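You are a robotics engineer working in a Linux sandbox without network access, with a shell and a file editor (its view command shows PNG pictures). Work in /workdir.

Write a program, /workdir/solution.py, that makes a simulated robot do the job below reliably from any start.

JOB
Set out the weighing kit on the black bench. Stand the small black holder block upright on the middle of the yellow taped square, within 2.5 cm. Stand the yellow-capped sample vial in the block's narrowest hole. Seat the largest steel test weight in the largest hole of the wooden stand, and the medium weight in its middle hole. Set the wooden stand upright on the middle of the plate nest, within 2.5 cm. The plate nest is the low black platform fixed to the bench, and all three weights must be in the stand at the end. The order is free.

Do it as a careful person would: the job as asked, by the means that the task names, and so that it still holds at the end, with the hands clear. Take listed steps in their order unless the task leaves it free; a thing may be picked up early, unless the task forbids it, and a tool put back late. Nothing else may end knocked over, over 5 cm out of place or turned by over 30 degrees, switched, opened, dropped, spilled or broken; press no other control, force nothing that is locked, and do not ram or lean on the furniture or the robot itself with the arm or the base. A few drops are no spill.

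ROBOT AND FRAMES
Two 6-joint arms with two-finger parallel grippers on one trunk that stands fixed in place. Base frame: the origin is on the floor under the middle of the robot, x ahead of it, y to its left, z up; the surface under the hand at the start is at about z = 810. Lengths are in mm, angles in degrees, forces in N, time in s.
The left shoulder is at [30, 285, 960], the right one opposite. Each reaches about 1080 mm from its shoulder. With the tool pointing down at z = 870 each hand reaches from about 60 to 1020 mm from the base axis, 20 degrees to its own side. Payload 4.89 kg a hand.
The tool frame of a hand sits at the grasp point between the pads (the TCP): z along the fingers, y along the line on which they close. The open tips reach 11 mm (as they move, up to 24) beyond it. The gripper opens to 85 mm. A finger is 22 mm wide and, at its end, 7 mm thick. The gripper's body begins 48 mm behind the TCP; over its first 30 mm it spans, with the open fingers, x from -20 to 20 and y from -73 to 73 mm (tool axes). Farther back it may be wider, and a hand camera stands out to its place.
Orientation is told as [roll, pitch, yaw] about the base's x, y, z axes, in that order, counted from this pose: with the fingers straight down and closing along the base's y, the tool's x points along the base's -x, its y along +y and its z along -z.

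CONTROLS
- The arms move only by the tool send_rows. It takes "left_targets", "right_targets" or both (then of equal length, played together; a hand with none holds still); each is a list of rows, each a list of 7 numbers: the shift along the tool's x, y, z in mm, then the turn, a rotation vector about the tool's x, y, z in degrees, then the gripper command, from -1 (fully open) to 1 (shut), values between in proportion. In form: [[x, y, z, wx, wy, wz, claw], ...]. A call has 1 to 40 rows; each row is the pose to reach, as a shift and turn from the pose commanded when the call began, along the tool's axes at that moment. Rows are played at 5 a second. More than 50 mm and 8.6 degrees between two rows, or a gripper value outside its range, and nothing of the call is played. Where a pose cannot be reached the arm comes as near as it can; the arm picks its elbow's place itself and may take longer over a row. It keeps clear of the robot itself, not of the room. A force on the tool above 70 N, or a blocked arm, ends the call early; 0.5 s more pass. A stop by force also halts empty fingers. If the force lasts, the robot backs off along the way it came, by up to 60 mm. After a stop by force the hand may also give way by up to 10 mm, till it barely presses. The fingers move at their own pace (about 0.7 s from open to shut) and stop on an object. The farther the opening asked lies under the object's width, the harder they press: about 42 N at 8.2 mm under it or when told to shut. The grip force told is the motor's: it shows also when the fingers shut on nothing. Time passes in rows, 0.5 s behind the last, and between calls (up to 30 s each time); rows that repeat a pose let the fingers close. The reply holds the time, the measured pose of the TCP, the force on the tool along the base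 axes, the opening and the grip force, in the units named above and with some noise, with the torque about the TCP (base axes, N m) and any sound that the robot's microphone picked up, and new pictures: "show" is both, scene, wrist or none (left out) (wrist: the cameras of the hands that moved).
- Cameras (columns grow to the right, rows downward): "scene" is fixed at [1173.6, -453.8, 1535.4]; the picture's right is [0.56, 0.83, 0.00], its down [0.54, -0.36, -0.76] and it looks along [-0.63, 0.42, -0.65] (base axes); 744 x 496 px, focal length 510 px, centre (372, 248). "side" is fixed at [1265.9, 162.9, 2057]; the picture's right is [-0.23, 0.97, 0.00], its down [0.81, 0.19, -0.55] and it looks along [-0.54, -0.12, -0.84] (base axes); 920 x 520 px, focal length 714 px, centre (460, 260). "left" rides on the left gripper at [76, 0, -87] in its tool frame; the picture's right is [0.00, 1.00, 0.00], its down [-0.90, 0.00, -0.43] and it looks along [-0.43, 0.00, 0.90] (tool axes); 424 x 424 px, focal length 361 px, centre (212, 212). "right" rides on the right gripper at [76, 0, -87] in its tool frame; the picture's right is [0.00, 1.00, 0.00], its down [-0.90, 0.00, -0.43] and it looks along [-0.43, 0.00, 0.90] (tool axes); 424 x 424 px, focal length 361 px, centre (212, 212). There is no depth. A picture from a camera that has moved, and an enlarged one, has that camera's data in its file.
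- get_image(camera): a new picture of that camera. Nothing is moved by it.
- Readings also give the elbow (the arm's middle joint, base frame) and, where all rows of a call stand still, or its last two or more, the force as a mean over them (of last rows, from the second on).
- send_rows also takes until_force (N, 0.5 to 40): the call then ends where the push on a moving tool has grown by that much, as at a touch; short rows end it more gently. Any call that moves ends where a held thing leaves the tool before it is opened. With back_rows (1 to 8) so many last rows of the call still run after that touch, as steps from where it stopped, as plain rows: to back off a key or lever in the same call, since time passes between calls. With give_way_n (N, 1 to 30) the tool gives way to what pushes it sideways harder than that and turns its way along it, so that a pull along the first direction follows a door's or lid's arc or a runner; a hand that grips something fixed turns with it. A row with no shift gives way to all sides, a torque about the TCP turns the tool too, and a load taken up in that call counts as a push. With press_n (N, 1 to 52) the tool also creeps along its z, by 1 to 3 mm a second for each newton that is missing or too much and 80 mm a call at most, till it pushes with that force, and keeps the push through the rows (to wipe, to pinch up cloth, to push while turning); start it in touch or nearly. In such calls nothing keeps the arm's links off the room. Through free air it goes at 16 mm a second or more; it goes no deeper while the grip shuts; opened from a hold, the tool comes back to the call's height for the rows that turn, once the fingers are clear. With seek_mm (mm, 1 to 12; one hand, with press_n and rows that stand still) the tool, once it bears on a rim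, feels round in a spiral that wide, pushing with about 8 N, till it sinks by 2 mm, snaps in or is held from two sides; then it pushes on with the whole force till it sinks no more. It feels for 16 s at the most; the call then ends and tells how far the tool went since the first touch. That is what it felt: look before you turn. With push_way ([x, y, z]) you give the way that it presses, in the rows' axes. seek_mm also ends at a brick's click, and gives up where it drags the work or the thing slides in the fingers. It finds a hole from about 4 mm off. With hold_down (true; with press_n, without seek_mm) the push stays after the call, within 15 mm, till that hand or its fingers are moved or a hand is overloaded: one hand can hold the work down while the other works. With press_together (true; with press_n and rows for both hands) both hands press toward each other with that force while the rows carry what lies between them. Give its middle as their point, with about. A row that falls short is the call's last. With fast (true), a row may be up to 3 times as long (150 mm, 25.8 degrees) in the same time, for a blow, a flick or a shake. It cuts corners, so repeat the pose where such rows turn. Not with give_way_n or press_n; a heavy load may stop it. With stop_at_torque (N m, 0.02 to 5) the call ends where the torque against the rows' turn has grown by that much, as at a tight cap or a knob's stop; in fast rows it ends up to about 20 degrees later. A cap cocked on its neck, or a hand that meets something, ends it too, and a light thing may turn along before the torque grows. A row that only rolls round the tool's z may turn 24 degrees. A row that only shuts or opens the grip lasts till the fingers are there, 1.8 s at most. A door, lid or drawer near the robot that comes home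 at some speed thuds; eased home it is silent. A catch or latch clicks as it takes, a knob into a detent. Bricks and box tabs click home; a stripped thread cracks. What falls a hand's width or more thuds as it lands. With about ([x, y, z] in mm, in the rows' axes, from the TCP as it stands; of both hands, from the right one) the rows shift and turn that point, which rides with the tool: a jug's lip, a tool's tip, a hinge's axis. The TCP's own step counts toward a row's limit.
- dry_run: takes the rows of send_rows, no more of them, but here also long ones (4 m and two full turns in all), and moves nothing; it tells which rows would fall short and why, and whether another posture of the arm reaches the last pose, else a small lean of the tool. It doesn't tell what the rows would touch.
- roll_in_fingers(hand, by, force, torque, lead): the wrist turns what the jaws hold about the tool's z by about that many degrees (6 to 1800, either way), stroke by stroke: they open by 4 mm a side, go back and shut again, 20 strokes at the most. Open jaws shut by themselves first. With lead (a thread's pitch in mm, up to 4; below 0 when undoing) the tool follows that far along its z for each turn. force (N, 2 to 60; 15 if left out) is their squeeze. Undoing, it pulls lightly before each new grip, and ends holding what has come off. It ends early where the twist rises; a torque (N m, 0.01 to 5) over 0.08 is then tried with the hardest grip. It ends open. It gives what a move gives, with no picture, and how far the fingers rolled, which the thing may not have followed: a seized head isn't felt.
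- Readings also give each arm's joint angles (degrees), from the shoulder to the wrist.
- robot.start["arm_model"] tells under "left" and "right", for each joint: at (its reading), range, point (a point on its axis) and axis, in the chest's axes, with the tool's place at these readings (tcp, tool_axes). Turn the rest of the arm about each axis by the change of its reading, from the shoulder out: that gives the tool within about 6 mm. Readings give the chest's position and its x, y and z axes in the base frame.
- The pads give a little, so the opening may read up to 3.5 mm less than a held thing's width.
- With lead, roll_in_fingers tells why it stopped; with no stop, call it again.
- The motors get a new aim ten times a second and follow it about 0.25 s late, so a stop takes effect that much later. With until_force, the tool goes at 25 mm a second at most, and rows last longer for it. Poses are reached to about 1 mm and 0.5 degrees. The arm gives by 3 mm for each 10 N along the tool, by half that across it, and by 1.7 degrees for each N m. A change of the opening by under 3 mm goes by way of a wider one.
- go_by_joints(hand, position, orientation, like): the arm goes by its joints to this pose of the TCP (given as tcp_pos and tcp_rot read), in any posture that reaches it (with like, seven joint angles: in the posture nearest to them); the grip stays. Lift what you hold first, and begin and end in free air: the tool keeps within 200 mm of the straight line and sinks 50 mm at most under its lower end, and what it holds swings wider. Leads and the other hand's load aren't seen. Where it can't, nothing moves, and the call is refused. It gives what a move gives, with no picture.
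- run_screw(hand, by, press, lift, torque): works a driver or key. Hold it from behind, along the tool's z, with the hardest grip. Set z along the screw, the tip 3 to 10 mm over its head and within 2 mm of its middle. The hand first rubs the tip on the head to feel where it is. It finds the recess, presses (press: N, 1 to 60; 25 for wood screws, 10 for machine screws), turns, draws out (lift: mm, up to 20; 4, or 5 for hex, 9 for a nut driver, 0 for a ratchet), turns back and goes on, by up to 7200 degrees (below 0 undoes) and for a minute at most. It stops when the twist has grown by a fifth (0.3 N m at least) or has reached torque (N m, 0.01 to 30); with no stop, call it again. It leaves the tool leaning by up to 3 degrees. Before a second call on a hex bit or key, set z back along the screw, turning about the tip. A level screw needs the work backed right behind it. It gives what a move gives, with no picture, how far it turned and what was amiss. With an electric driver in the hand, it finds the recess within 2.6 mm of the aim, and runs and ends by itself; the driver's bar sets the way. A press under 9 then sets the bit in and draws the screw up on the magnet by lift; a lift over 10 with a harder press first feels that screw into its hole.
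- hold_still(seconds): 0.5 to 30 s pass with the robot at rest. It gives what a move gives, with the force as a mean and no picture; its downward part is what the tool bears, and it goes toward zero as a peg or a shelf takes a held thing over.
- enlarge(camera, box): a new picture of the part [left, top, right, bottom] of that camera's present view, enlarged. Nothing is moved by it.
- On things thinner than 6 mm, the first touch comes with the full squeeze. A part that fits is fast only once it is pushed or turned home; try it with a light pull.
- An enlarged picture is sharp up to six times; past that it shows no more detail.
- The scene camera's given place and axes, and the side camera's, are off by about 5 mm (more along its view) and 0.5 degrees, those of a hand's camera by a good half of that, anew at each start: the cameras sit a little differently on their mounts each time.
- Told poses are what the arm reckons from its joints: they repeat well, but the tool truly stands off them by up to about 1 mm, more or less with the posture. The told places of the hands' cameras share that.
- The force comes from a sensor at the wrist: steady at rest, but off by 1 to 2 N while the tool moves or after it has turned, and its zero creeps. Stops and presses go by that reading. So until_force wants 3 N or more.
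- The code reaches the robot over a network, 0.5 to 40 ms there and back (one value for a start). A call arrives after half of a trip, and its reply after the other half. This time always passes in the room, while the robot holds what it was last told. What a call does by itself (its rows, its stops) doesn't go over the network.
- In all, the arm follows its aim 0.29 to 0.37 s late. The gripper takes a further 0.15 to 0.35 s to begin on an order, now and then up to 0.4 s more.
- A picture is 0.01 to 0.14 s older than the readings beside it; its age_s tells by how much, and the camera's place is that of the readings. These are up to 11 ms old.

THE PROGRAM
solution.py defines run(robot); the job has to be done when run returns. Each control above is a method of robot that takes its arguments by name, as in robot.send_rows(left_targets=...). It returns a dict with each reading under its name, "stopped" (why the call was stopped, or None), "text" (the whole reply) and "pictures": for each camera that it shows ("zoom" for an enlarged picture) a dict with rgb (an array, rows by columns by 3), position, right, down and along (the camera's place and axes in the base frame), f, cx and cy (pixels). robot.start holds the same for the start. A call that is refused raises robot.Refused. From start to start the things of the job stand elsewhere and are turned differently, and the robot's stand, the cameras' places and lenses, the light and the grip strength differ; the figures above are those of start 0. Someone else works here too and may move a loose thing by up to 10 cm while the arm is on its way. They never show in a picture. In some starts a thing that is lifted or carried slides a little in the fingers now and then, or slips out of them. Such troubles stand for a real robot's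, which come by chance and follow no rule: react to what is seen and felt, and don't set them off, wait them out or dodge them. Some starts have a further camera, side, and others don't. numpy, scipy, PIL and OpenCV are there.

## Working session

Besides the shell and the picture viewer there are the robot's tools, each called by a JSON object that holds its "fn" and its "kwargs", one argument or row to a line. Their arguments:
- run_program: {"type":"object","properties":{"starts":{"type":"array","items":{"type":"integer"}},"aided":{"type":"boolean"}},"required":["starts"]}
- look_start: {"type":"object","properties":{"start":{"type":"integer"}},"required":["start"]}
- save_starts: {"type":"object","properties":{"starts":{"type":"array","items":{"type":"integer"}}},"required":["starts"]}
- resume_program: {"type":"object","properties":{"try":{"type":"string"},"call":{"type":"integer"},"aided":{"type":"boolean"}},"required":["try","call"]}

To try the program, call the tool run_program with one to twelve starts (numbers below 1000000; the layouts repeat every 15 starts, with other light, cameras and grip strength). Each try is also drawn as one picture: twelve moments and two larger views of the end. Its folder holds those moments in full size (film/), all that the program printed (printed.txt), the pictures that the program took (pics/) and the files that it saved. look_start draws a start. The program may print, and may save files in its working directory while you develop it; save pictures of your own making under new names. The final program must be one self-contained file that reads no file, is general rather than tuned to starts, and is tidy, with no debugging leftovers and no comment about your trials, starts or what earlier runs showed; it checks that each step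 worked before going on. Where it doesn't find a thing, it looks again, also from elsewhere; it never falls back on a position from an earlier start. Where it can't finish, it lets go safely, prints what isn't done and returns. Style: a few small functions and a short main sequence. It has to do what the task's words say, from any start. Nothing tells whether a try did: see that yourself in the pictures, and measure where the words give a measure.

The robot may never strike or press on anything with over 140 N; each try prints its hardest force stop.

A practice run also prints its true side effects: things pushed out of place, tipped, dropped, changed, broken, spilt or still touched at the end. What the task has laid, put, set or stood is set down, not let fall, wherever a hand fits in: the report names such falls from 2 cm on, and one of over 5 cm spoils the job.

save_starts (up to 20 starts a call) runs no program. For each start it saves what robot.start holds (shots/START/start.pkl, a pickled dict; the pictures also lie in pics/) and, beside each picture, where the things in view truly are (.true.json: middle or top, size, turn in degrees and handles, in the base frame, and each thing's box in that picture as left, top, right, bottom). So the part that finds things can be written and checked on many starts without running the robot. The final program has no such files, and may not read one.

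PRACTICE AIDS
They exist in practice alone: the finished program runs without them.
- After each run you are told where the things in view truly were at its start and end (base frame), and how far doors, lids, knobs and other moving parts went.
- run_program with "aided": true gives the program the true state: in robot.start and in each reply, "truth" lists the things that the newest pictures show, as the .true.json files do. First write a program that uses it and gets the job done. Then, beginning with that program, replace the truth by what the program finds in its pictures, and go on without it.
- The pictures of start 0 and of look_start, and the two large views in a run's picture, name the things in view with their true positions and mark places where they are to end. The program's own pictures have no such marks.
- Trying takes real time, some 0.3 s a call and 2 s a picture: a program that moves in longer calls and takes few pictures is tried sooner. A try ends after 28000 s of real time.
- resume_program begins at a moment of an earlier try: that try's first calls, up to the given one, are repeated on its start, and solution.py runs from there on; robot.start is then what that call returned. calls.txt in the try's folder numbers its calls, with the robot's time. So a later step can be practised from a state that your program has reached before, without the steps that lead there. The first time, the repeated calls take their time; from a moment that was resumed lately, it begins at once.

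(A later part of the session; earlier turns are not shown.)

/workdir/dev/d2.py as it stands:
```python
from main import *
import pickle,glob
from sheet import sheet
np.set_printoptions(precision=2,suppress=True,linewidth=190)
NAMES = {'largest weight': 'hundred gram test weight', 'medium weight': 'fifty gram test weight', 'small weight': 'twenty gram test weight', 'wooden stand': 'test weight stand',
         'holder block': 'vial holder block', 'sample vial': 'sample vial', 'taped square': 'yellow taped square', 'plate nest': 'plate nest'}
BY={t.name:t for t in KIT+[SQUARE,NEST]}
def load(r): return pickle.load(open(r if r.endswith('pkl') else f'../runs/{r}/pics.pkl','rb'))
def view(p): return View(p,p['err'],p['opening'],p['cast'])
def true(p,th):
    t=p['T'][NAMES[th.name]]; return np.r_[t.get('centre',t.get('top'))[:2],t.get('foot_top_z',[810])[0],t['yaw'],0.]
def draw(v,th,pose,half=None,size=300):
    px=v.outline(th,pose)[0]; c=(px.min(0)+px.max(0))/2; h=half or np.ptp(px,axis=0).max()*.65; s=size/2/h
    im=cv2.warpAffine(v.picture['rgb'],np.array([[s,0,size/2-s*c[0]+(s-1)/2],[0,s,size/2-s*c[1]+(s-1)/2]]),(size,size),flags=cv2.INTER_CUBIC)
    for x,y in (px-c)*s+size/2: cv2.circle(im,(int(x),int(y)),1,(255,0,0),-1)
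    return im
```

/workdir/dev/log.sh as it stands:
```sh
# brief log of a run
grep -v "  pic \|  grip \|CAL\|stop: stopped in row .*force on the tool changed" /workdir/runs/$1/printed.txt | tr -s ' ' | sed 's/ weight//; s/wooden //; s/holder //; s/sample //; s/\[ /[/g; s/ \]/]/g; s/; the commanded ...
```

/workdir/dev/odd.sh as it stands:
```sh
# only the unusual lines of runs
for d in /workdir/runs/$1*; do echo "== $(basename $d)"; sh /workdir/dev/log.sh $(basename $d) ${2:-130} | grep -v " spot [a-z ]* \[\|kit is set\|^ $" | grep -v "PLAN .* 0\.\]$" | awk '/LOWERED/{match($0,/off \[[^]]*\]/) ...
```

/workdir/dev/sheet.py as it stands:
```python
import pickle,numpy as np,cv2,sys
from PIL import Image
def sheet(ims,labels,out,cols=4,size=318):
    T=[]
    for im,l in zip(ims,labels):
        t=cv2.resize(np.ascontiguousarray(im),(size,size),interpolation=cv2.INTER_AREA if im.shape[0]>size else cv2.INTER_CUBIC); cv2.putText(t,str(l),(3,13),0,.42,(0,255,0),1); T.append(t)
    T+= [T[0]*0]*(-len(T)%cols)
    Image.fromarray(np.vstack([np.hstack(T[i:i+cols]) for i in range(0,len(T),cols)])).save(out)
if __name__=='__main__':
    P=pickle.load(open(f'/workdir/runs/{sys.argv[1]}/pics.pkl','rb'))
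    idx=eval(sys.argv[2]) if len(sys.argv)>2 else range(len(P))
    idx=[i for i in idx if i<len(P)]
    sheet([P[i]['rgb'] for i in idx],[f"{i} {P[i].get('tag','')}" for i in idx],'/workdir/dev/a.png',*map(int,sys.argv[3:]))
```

{"fn": "run_program", "kwargs": {
  "starts": [16,17,18,19],
  "aided": true
}}

```text
start 16: the program ran to its end; ended at 928 s after 706 calls; force stops 0; side effects: none; picture: runs/016_start16/film.png
truly, at the start (base frame, mm): vial holder block middle [864.0, -151.0, 836.0], turned 40.0 degrees; yellow taped square top [492.0, -10.0, 810.0], turned -90.0 degrees; sample vial middle [499.0, -196.0, 833.0], turned -36.0 degrees; holder block narrow hole top [846.0, -149.0, 835.0], turned 40.0 degrees; hundred gram test weight middle [425.0, -70.0, 829.0], turned -21.0 degrees; 100 gram hole of the stand top [272.0, 24.0, 816.0], turned -90.0 degrees; fifty gram test weight middle [351.0, 152.0, 825.0], turned 88.0 degrees; 50 gram hole of the stand top [272.0, -11.0, 816.0], turned -90.0 degrees; test weight stand middle [272.0, -8.0, 818.0], turned -90.0 degrees; plate nest top [735.0, 153.0, 839.0], turned -90.0 degrees; sample vial middle [535.0, 291.0, 836.0], turned -71.0 degrees; microplate lid middle [492.0, 111.0, 823.0], turned -90.0 degrees; vial rack middle [505.0, 281.0, 824.0], turned -90.0 degrees; microplate middle [492.0, 111.0, 817.0], turned -90.0 degrees; sample vial middle [535.0, 331.0, 836.0], turned -102.0 degrees; sample vial middle [475.0, 331.0, 836.0], turned -104.0 degrees
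truly, at the end (base frame, mm): vial holder block middle [490.0, -7.0, 836.0], turned 30.0 degrees; yellow taped square top [492.0, -10.0, 810.0], turned -90.0 degrees; sample vial middle [472.0, -1.0, 858.0], turned -3.0 degrees; holder block narrow hole top [472.0, -1.0, 835.0], turned 30.0 degrees; hundred gram test weight middle [736.0, 183.0, 864.0], turned -105.0 degrees; 100 gram hole of the stand top [737.0, 184.0, 845.0], turned -90.0 degrees; fifty gram test weight middle [736.0, 149.0, 860.0], turned -125.0 degrees; 50 gram hole of the stand top [737.0, 149.0, 845.0], turned -90.0 degrees; test weight stand middle [737.0, 152.0, 847.0], turned -90.0 degrees; plate nest top [735.0, 153.0, 839.0], turned -90.0 degrees
truly, parts that move: front clamp jaw slides from -1 (shut) to 3 (open) mm: -1.1 at the start, -1.1 to -1.1 on the way, -1.1 at the end; rear clamp jaw slides from -1 (shut) to 3 (open) mm: -1.1 at the start, -1.1 to -1.1 on the way, -1.1 at the end; emergency stop slides from 0 (shut) to 6 (open) mm: 0 at the start, 0 to 0 on the way, 0 at the end; balance calibrate key slides from 0 (shut) to 2 (open) mm: -0 at the start, -0 to -0 on the way, -0 at the end; balance tare key slides from 0 (shut) to 2 (open) mm: -0 at the start, -0 to -0 on the way, -0 at the end

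start 17: the program ran to its end; ended at 543 s after 359 calls; force stops 0; side effects: none; picture: runs/016_start17/film.png
truly, at the start (base frame, mm): vial holder block middle [819.0, 8.0, 836.0], turned -56.0 degrees; yellow taped square top [492.0, 40.0, 810.0], turned -90.0 degrees; sample vial middle [284.0, -244.0, 833.0], turned 163.0 degrees; holder block narrow hole top [823.0, 26.0, 835.0], turned -56.0 degrees; hundred gram test weight middle [429.0, -1.0, 829.0], turned 160.0 degrees; 100 gram hole of the stand top [253.0, 97.0, 816.0], turned -90.0 degrees; fifty gram test weight middle [262.0, 246.0, 825.0], turned 141.0 degrees; 50 gram hole of the stand top [253.0, 62.0, 816.0], turned -90.0 degrees; test weight stand middle [253.0, 65.0, 818.0], turned -90.0 degrees; plate nest top [734.0, 204.0, 839.0], turned -90.0 degrees; glass vial middle [851.0, 213.0, 962.0], turned -60.0 degrees; front clamp jaw middle [830.0, 213.0, 925.0], slid to -1.1 (shut -1.0, open 3.0); sample vial middle [480.0, 370.0, 836.0], turned -71.0 degrees; sample vial middle [480.0, 410.0, 836.0], turned -102.0 degrees; rear clamp jaw middle [873.0, 213.0, 925.0], slid to -1.1 (shut -1.0, open 3.0); emergency stop middle [731.0, 515.0, 899.0], slid to 0.0 (shut 0.0, open 6.0)
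truly, at the end (base frame, mm): vial holder block middle [492.0, 40.0, 836.0], turned -89.0 degrees; yellow taped square top [492.0, 40.0, 810.0], turned -90.0 degrees; sample vial middle [506.0, 53.0, 858.0], turned 170.0 degrees; holder block narrow hole top [506.0, 53.0, 835.0], turned -89.0 degrees; hundred gram test weight middle [736.0, 234.0, 864.0], turned 124.0 degrees; 100 gram hole of the stand top [735.0, 235.0, 845.0], turned -91.0 degrees; fifty gram test weight middle [734.0, 199.0, 860.0], turned 141.0 degrees; 50 gram hole of the stand top [735.0, 200.0, 845.0], turned -91.0 degrees; test weight stand middle [735.0, 203.0, 847.0], turned -91.0 degrees; plate nest top [734.0, 204.0, 839.0], turned -90.0 degrees
truly, parts that move: front clamp jaw slides from -1 (shut) to 3 (open) mm: -1.1 at the start, -1.1 to -1.1 on the way, -1.1 at the end; rear clamp jaw slides from -1 (shut) to 3 (open) mm: -1.1 at the start, -1.1 to -1.1 on the way, -1.1 at the end; emergency stop slides from 0 (shut) to 6 (open) mm: 0 at the start, 0 to 0 on the way, 0 at the end

start 18: the program ran to its end; ended at 826 s after 573 calls; force stops 0; side effects: none; picture: runs/016_start18/film.png
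truly, at the start (base frame, mm): vial holder block middle [787.0, -50.0, 836.0], turned -167.0 degrees; yellow taped square top [492.0, 40.0, 810.0], turned -90.0 degrees; sample vial middle [452.0, -78.0, 833.0], turned -65.0 degrees; holder block narrow hole top [802.0, -60.0, 835.0], turned -167.0 degrees; hundred gram test weight middle [317.0, -164.0, 829.0], turned -162.0 degrees; 100 gram hole of the stand top [279.0, 19.0, 816.0], turned -90.0 degrees; fifty gram test weight middle [258.0, 205.0, 825.0], turned -62.0 degrees; 50 gram hole of the stand top [279.0, -16.0, 816.0], turned -90.0 degrees; test weight stand middle [279.0, -13.0, 818.0], turned -90.0 degrees; plate nest top [735.0, 203.0, 839.0], turned -90.0 degrees; microplate lid middle [408.0, 190.0, 823.0], turned -90.0 degrees; microplate middle [408.0, 190.0, 817.0], turned -90.0 degrees; sample vial middle [451.0, 370.0, 836.0], turned -71.0 degrees; vial rack middle [421.0, 360.0, 824.0], turned -90.0 degrees; sample vial middle [451.0, 410.0, 836.0], turned -102.0 degrees; front clamp jaw middle [830.0, 213.0, 925.0], slid to -1.1 (shut -1.0, open 3.0)
truly, at the end (base frame, mm): vial holder block middle [494.0, 42.0, 836.0], turned -134.0 degrees; yellow taped square top [492.0, 40.0, 810.0], turned -90.0 degrees; sample vial middle [513.0, 41.0, 858.0], turned -78.0 degrees; holder block narrow hole top [512.0, 41.0, 835.0], turned -134.0 degrees; hundred gram test weight middle [737.0, 234.0, 864.0], turned 144.0 degrees; 100 gram hole of the stand top [737.0, 234.0, 845.0], turned -91.0 degrees; fifty gram test weight middle [737.0, 198.0, 860.0], turned 167.0 degrees; 50 gram hole of the stand top [736.0, 199.0, 845.0], turned -91.0 degrees; test weight stand middle [736.0, 202.0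, 847.0], turned -91.0 degrees; plate nest top [735.0, 203.0, 839.0], turned -90.0 degrees
truly, parts that move: front clamp jaw slides from -1 (shut) to 3 (open) mm: -1.1 at the start, -1.1 to -1.1 on the way, -1.1 at the end; rear clamp jaw slides from -1 (shut) to 3 (open) mm: -1.1 at the start, -1.1 to -1.1 on the way, -1.1 at the end; emergency stop slides from 0 (shut) to 6 (open) mm: 0 at the start, 0 to 0 on the way, 0 at the end

start 19: the program ran to its end; ended at 632 s after 390 calls; force stops 0; side effects: none; picture: runs/016_start19/film.png
truly, at the start (base frame, mm): vial holder block middle [944.0, -114.0, 836.0], turned 139.0 degrees; yellow taped square top [492.0, 90.0, 810.0], turned -90.0 degrees; sample vial middle [448.0, -286.0, 833.0], turned -127.0 degrees; holder block narrow hole top [944.0, -133.0, 835.0], turned 139.0 degrees; hundred gram test weight middle [372.0, -2.0, 829.0], turned -79.0 degrees; 100 gram hole of the stand top [314.0, 117.0, 816.0], turned -90.0 degrees; fifty gram test weight middle [228.0, 175.0, 825.0], turned -32.0 degrees; 50 gram hole of the stand top [314.0, 82.0, 816.0], turned -90.0 degrees; test weight stand middle [314.0, 85.0, 818.0], turned -90.0 degrees; plate nest top [735.0, 253.0, 839.0], turned -90.0 degrees; glass vial middle [851.0, 263.0, 962.0], turned -60.0 degrees; front clamp jaw middle [830.0, 263.0, 925.0], slid to -1.1 (shut -1.0, open 3.0); rear clamp jaw middle [873.0, 263.0, 925.0], slid to -1.1 (shut -1.0, open 3.0); sample vial middle [455.0, 420.0, 836.0], turned -71.0 degrees; emergency stop middle [731.0, 565.0, 899.0], slid to 0.0 (shut 0.0, open 6.0); sample vial middle [455.0, 460.0, 836.0], turned -102.0 degrees
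truly, at the end (base frame, mm): vial holder block middle [492.0, 89.0, 836.0], turned 136.0 degrees; yellow taped square top [492.0, 90.0, 810.0], turned -90.0 degrees; sample vial middle [491.0, 71.0, 858.0], turned -38.0 degrees; holder block narrow hole top [492.0, 71.0, 835.0], turned 136.0 degrees; hundred gram test weight middle [738.0, 285.0, 864.0], turned 10.0 degrees; 100 gram hole of the stand top [737.0, 284.0, 845.0], turned -91.0 degrees; fifty gram test weight middle [736.0, 248.0, 860.0], turned 177.0 degrees; 50 gram hole of the stand top [736.0, 249.0, 845.0], turned -91.0 degrees; test weight stand middle [736.0, 252.0, 847.0], turned -91.0 degrees; plate nest top [735.0, 253.0, 839.0], turned -90.0 degrees
truly, parts that move: front clamp jaw slides from -1 (shut) to 3 (open) mm: -1.1 at the start, -1.1 to -1.1 on the way, -1.1 at the end; rear clamp jaw slides from -1 (shut) to 3 (open) mm: -1.1 at the start, -1.1 to -1.1 on the way, -1.1 at the end; emergency stop slides from 0 (shut) to 6 (open) mm: 0 at the start, 0 to 0 on the way, 0 at the end
```

```bash
cd /workdir; rm -rf runs/*/pics; sh dev/odd.sh 016 100 | grep -v "TRAVEL\|test drop\|THUD\|PLAN block\|LOWERED" | cut -c1-88
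```

```text
== 016_start16
[82 115s] DROP largest [383. -48.2 911.7 35.7 34.9]
[91 122s] PLAN largest left [447.1 -13.5 838.3 23.8 -35.] [27. -0. 17.3 180. -35.]
[152 241s] DROP medium [302.5 40.4 921.1 -55.8 34.8]
[183 286s] PLAN medium left [357.5 139.7 838.4 106.3 -35.] [27. -0. 19.4 180. -35.]
[242 387s] DROP stand [571.5 105.3 926.7 89.8 0.2]
the fingers met something on their way to the stand
[377 547s] DROP block [514. -12.8 928.3 120.7 24.6]
[418 614s] DROP vial [507.4 -89.7 948. -0.2 35.2]
[426 620s] PLAN vial right [463.3 -88.4 838.3 -5. -35.] [27. -0. 20.8 180. -35.]
the vial is not in the fingers
[440 641s] PLAN vial right [507.5 -115.2 838.3 -25.8 -35.] [27. -0. 20.8 180. -35.]
[477 712s] SEEK
the fingers met something on their way to the stand
== 016_start17
[62 92s] spot largest NO true [491. -76. 810. 161. 0.]
[77 114s] DROP largest [341.3 1.6 922.6 -62.7 34.8]
[85 121s] PLAN largest left [309.9 54.5 838.3 -56.7 -35.] [27. -0. 17.3 180. -35.]
[144 242s] DROP medium [256.7 138.4 922.6 79.8 35.2]
[169 279s] SEEK
[193 306s] DROP stand [310.1 90.2 910.6 -89.7 0.1]
[204 314s] spot stand NO true [313. 82. 810. -88. 0.]
[240 372s] DROP block [640.3 26.3 923.2 40.1 0.]
[282 443s] DROP vial [442.3 -46.9 955. 0.4 34.5]
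[290 450s] PLAN vial right [388.9 -46.4 838.3 -0.2 -35.] [27. -0. 20.8 180. -35.]
[327 521s] SEEK
== 016_start18
[80 112s] DROP largest [285.9 -53.5 928.1 -75.8 35.1]
[91 119s] spot largest NO true [739. -90. 809. 168. 90.]
no room to take the largest
[182 207s] DROP medium [263.5 149.4 910.4 -20.8 34.9]
the medium is not in the fingers
[204 239s] PLAN medium left [263.5 210. 838.4 51.2 -35.] [27. -0. 19.4 180. -35.]
[263 338s] DROP stand [440. 72.6 918.9 89.5 -0.3]
[302 404s] DROP block [573. 16.1 923. 36.6 0.1]
[343 471s] DROP vial [489.1 -6.7 949.2 0. 34.6]
[372 518s] PLAN vial right [450.3 -74.9 838.3 -44.2 -35.] [27. -0. 20.8 180. -35.]
[410 597s] SEEK
[423 614s] spot largest NO true [739. -90. 809. 168. 90.]
[485 711s] PLAN largest right [325.6 -162.6 838.3 163.6 -35.] [27. -0. 17.3 180. -35.]
== 016_start19
[70 111s] DROP largest [327.5 80.2 925.1 68.9 34.9]
[78 118s] PLAN largest left [327.4 88. 854.3 -158.1 -35.] [27. -0. 17.3 180. -35.]
[133 213s] spot medium NO true [228. 175. 810. -32. 0.]
[147 241s] DROP medium [274. 115.8 918.8 -48.3 35.1]
[171 282s] SEEK
[194 304s] DROP stand [445.1 148.6 917.2 -90.4 -0.2]
[202 310s] spot stand NO true [447. 119. 810. -90. 0.]
[239 377s] DROP block [562.1 59.1 925.8 -43.9 -34.9]
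[281 452s] DROP vial [509.7 89.4 969.2 0.6 35.]
[292 459s] spot vial NO true [639. 167. 807. -35. 90.]
[319 510s] PLAN vial right [453.1 -287.5 838.3 -135.4 -35.] [27. -0. 20.8 180. -35.]
[357 605s] SEEK
```

```bash
cd /workdir; sh dev/log.sh 016_start16 110 | grep -v "TRAVEL\|test drop\|THUD" | awk '/DROP stand/{f=1} /PLAN block/{f=0} /SEEK|it sank/{if(NR>40)f=1} f' | awk '{k=$3 $4; if (k!=p) print; p=k}' | cut -c1-105 | head -60
```

```text
[242 387s] DROP stand [571.5 105.3 926.7 89.8 0.2]
[248 394s] spot stand [573.1 90.9 810. 267.9 0.] true [573. 93. 810. -92. 0.]
[248 394s] PLAN stand left [573.4 100.9 835.3 87.9 0.] [-10. 0. 25.3 180. 0.]
[251 396s] spot stand [573. 91.3 810. 267.9 0.] true [573. 93. 810. -92. 0.]
the fingers met something on their way to the stand
[261 409s] spot stand [572.9 91.3 810. 267.8 0.] true [573. 93. 810. -92. 0.]
[261 409s] PLAN stand left [573.3 101.3 835.3 87.8 0.] [-10. 0. 25.3 180. 0.]
[264 410s] spot stand [572.8 91.4 810. 267.8 0.] true [573. 93. 810. -92. 0.]
the fingers met something on their way to the stand
[274 423s] spot stand [573. 91.1 810. 267.8 0.] true [573. 93. 810. -92. 0.]
[274 423s] PLAN stand left [573.3 101.1 835.3 87.8 0.] [-10. 0. 25.3 180. 0.]
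[277 425s] spot stand [573. 91.4 810. 267.9 0.] true [573. 93. 810. -92. 0.]
the fingers met something on their way to the stand
[287 438s] spot stand [572.9 91.5 810. 267.8 0.] true [573. 93. 810. -92. 0.]
[287 438s] PLAN stand left [573.3 101.5 835.3 87.8 0.] [-10. 0. 25.3 180. 0.]
[290 439s] spot stand [572.9 91.4 810. 267.8 0.] true [573. 93. 810. -92. 0.]
the fingers met something on their way to the stand
[300 452s] spot stand [573. 91.5 810. 267.9 0.] true [573. 93. 810. -92. 0.]
[300 452s] PLAN stand left [573.3 101.5 835.3 87.9 0.] [-10. 0. 25.3 180. 0.]
[303 453s] spot stand [573. 91.5 810. 267.8 0.] true [573. 93. 810. -92. 0.]
the fingers met something on their way to the stand
[313 466s] spot stand [572.9 91.2 810. 267.8 0.] true [573. 93. 810. -92. 0.]
[313 466s] PLAN stand left [573.3 101.2 835.3 87.8 0.] [-10. 0. 25.3 180. 0.]
[316 467s] spot stand [572.9 91.6 810. 267.9 0.] true [573. 93. 810. -92. 0.]
the fingers met something on their way to the stand
[326 480s] spot stand [573.1 91.5 810. 267.9 0.] true [573. 93. 810. -92. 0.]
[326 480s] PLAN stand left [573.5 101.5 835.3 87.9 0.] [-10. 0. 25.3 180. 0.]
[329 482s] spot stand [573. 91.2 810. 267.8 0.] true [573. 93. 810. -92. 0.]
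the fingers met something on their way to the stand
[339 495s] spot stand [573.1 91.6 810. 267.8 0.] true [573. 93. 810. -92. 0.]
[339 495s] PLAN stand left [573.5 101.6 835.3 87.8 0.] [-10. 0. 25.3 180. 0.]
[342 496s] spot stand [573.1 91.5 810. 267.9 0.] true [573. 93. 810. -92. 0.]
the fingers met something on their way to the stand
[352 510s] spot stand [573.2 91.6 810. 267.9 0.] true [573. 93. 810. -92. 0.]
[352 510s] PLAN stand left [573.6 101.6 835.3 87.9 0.] [-10. 0. 25.3 180. 0.]
[355 511s] spot stand [572.9 91.5 810. 267.9 0.] true [573. 93. 810. -92. 0.]
the fingers met something on their way to the stand
[367 528s] spot block [864. -151.4 810. 39.7 0.] true [864. -151. 810. 40. 0.]
[477 712s] stop: stopped in row 3 (right hand): it sank and bears again, or is held from two sides
[477 712s] LOWERED vial off [-0.4 -1.6 19.3] open 14.7 17.8 F [0.2 0.1 0.] true [475. -4. 854. -4. 14.]
[482 718s] spot block [489.1 -6.8 810. 30.7 0.] true [490. -7. 810. 30. 0.]
[484 718s] spot vial [472.3 -1.6 835. 0. 0.] true [472. -1. 835. -3. 0.]
[488 720s] spot stand [573.2 92.2 810. 267.8 0.] true [573. 93. 810. -92. 0.]
[490 720s] spot largest [573.7 123.3 816. 0. 0.] true [573. 124. 816. -107. 0.]
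[492 720s] spot stand [573.1 92.2 810. 267.8 0.] true [573. 93. 810. -92. 0.]
[494 720s] spot medium [572.6 88.7 816. 0. 0.] true [572. 90. 816. -127. 0.]
[496 720s] spot stand [573.1 92.2 810. 267.8 0.] true [573. 93. 810. -92. 0.]
[498 720s] spot small [572. 57.4 816. 0. 0.] true [572. 58. 816. -92. 0.]
[500 720s] spot stand [573.1 92.2 810. 267.9 0.] true [573. 93. 810. -92. 0.]
[500 720s] PLAN stand left [573.5 102.2 835.3 87.9 0.] [-10. 0. 25.3 180. 0.]
[504 732s] spot stand [573.1 91.4 810. 267.9 0.] true [573. 93. 810. -92. 0.]
the fingers met something on their way to the stand
[514 745s] spot stand [573. 91.5 810. 267.9 0.] true [573. 93. 810. -92. 0.]
[514 745s] PLAN stand left [573.4 101.5 835.3 87.9 0.] [-10. 0. 25.3 180. 0.]
[517 747s] spot stand [573. 91.5 810. 267.9 0.] true [573. 93. 810. -92. 0.]
the fingers met something on their way to the stand
[527 759s] spot stand [573.2 91.5 810. 267.8 0.] true [573. 93. 810. -92. 0.]
[527 759s] PLAN stand left [573.6 101.5 835.3 87.8 0.] [-10. 0. 25.3 180. 0.]
[530 761s] spot stand [572.9 91.1 810. 267.8 0.] true [573. 93. 810. -92. 0.]
the fingers met something on their way to the stand
```

```bash
cd /workdir; grep "^\[\(25[2-8]\|47[0-7]\) " runs/016_start16/printed.txt | grep -v "  pic" | tr -s ' ' | cut -c1-110; grep "met some\|LOWERED wooden" runs/016_start16/printed.txt | uniq -c | tr -s ' '| cut -c1-120; grep "grip 58" runs/016_start16/printed.txt | awk '{print $8}' | tr '\n' ' '; cd dev; python3 - <<'EOF'
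from d2 import *
P=load('016_start16'); I=[i for i,p in enumerate(P) if p['n'] in (250,251,439,440)]
Q=load('016_start18'); J=[i for i,p in enumerate(Q) if 186<p['n']<194][-2:]+[i for i,p in enumerate(Q) if 150<p['n']<160][-2:]
sheet([P[i]['rgb'] for i in I]+[Q[i]['rgb'] for i in J],I+J,'a.png',4,300)
EOF
grep "^\[\(18[3-9]\|19[0-9]\|20[0-4]\) " ../runs/016_start18/printed.txt | grep "spot\|grip\|pic.*medium" | tr -s ' ' | cut -c1-110
```

```text
[253 398s] grip 58.0 58.4 [574.1 101.9 895.5 88.3 0.1]
[255 403s] stop: stopped in row 3 (left hand): the force on the tool changed by as much as was asked; the comm
[256 404s] stop: stopped in row 3 (left hand): the force on the tool changed by as much as was asked; the comm
[257 405s] grip 58.0 58.4 [574.2 101.1 838.7 87.8 -0.3]
[471 696s] spot holder block [493.8 -10.8 810. 29.7 0. ] true [493. -10. 810. 30. 0.]
[475 704s] stop: stopped in row 6 (right hand): the force on the tool changed by as much as was asked; the com
[476 706s] stop: stopped in row 4 (right hand): the force on the tool changed by as much as was asked; the com
[477 712s] stop: stopped in row 3 (right hand): it sank and bears again, or is held from two sides; the comman
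[477 712s] LOWERED sample vial off [-0.4 -1.6 19.3] open 14.7 17.8 F [0.2 0.1 0. ] true [475. -4. 854. -4. 14.
 19 the fingers met something on their way to the wooden stand
 1 [668 905s] LOWERED wooden stand off [0.2 0.2 0.4] open 42.1 20.7 F [-0.3 0.2 -2.3] true [737. 152. 839. -90. 0.]
895. 927. 895.5 838.7 895.9 838.8 895.2 838.9 895.6 838.8 895.3 838.6 895.3 839. 895.1 838.6 895.2 838.7 894.9 838.8 896.1 838.9 895.5 838.7 894.8 838.8 895.7 838.7 895.3 838.8 895.4 838.9 895. 838.8 895.2 839.1 895.1 839. 895.5 838.8 894.8 864.7 [183 209s] grip 30 30.0 [263.4 149.5 910.4 -20.8 34.9]
[184 210s] grip 34.0 34.0 [263.4 149.4 910.4 -20.8 34.9]
[188 214s] pic 129 medium weight 0.35 [232.6 160.6 810. 0. 0. ]
[189 214s] pic 130 medium weight 0.32 [232.6 160.6 810. 0. 0. ]
[190 214s] pic 131 medium weight 0.89 [241.2 158.7 819. 151.2 90. ]
[190 214s] spot medium weight [241.2 158.7 819. 151.2 90. ] true [ 228. 167. 807. -119. 90.]
[193 220s] pic 133 medium weight 0.84 [241. 159. 819. 151.8 90. ]
[193 220s] spot medium weight [241. 159. 819. 151.8 90. ] true [ 228. 167. 807. -119. 90.]
[195 227s] grip 34.0 34.0 [230.8 165.5 896.6 -28. 0. ]
[198 233s] grip 9 8.0 [230.2 164.9 835.9 -28. 0.1]
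[199 235s] grip 34.0 34.0 [230.2 164.9 835.9 -28. 0. ]
[203 239s] pic 135 medium weight 0.13 [202.7 141.5 819. 50.5 90. ]
[204 239s] pic 136 medium weight 0.72 [280.4 231.1 819. 231.2 90. ]
[204 239s] spot medium weight [280.4 231.1 819. 231.2 90. ] true [270. 221. 809. -37. 90.]
```

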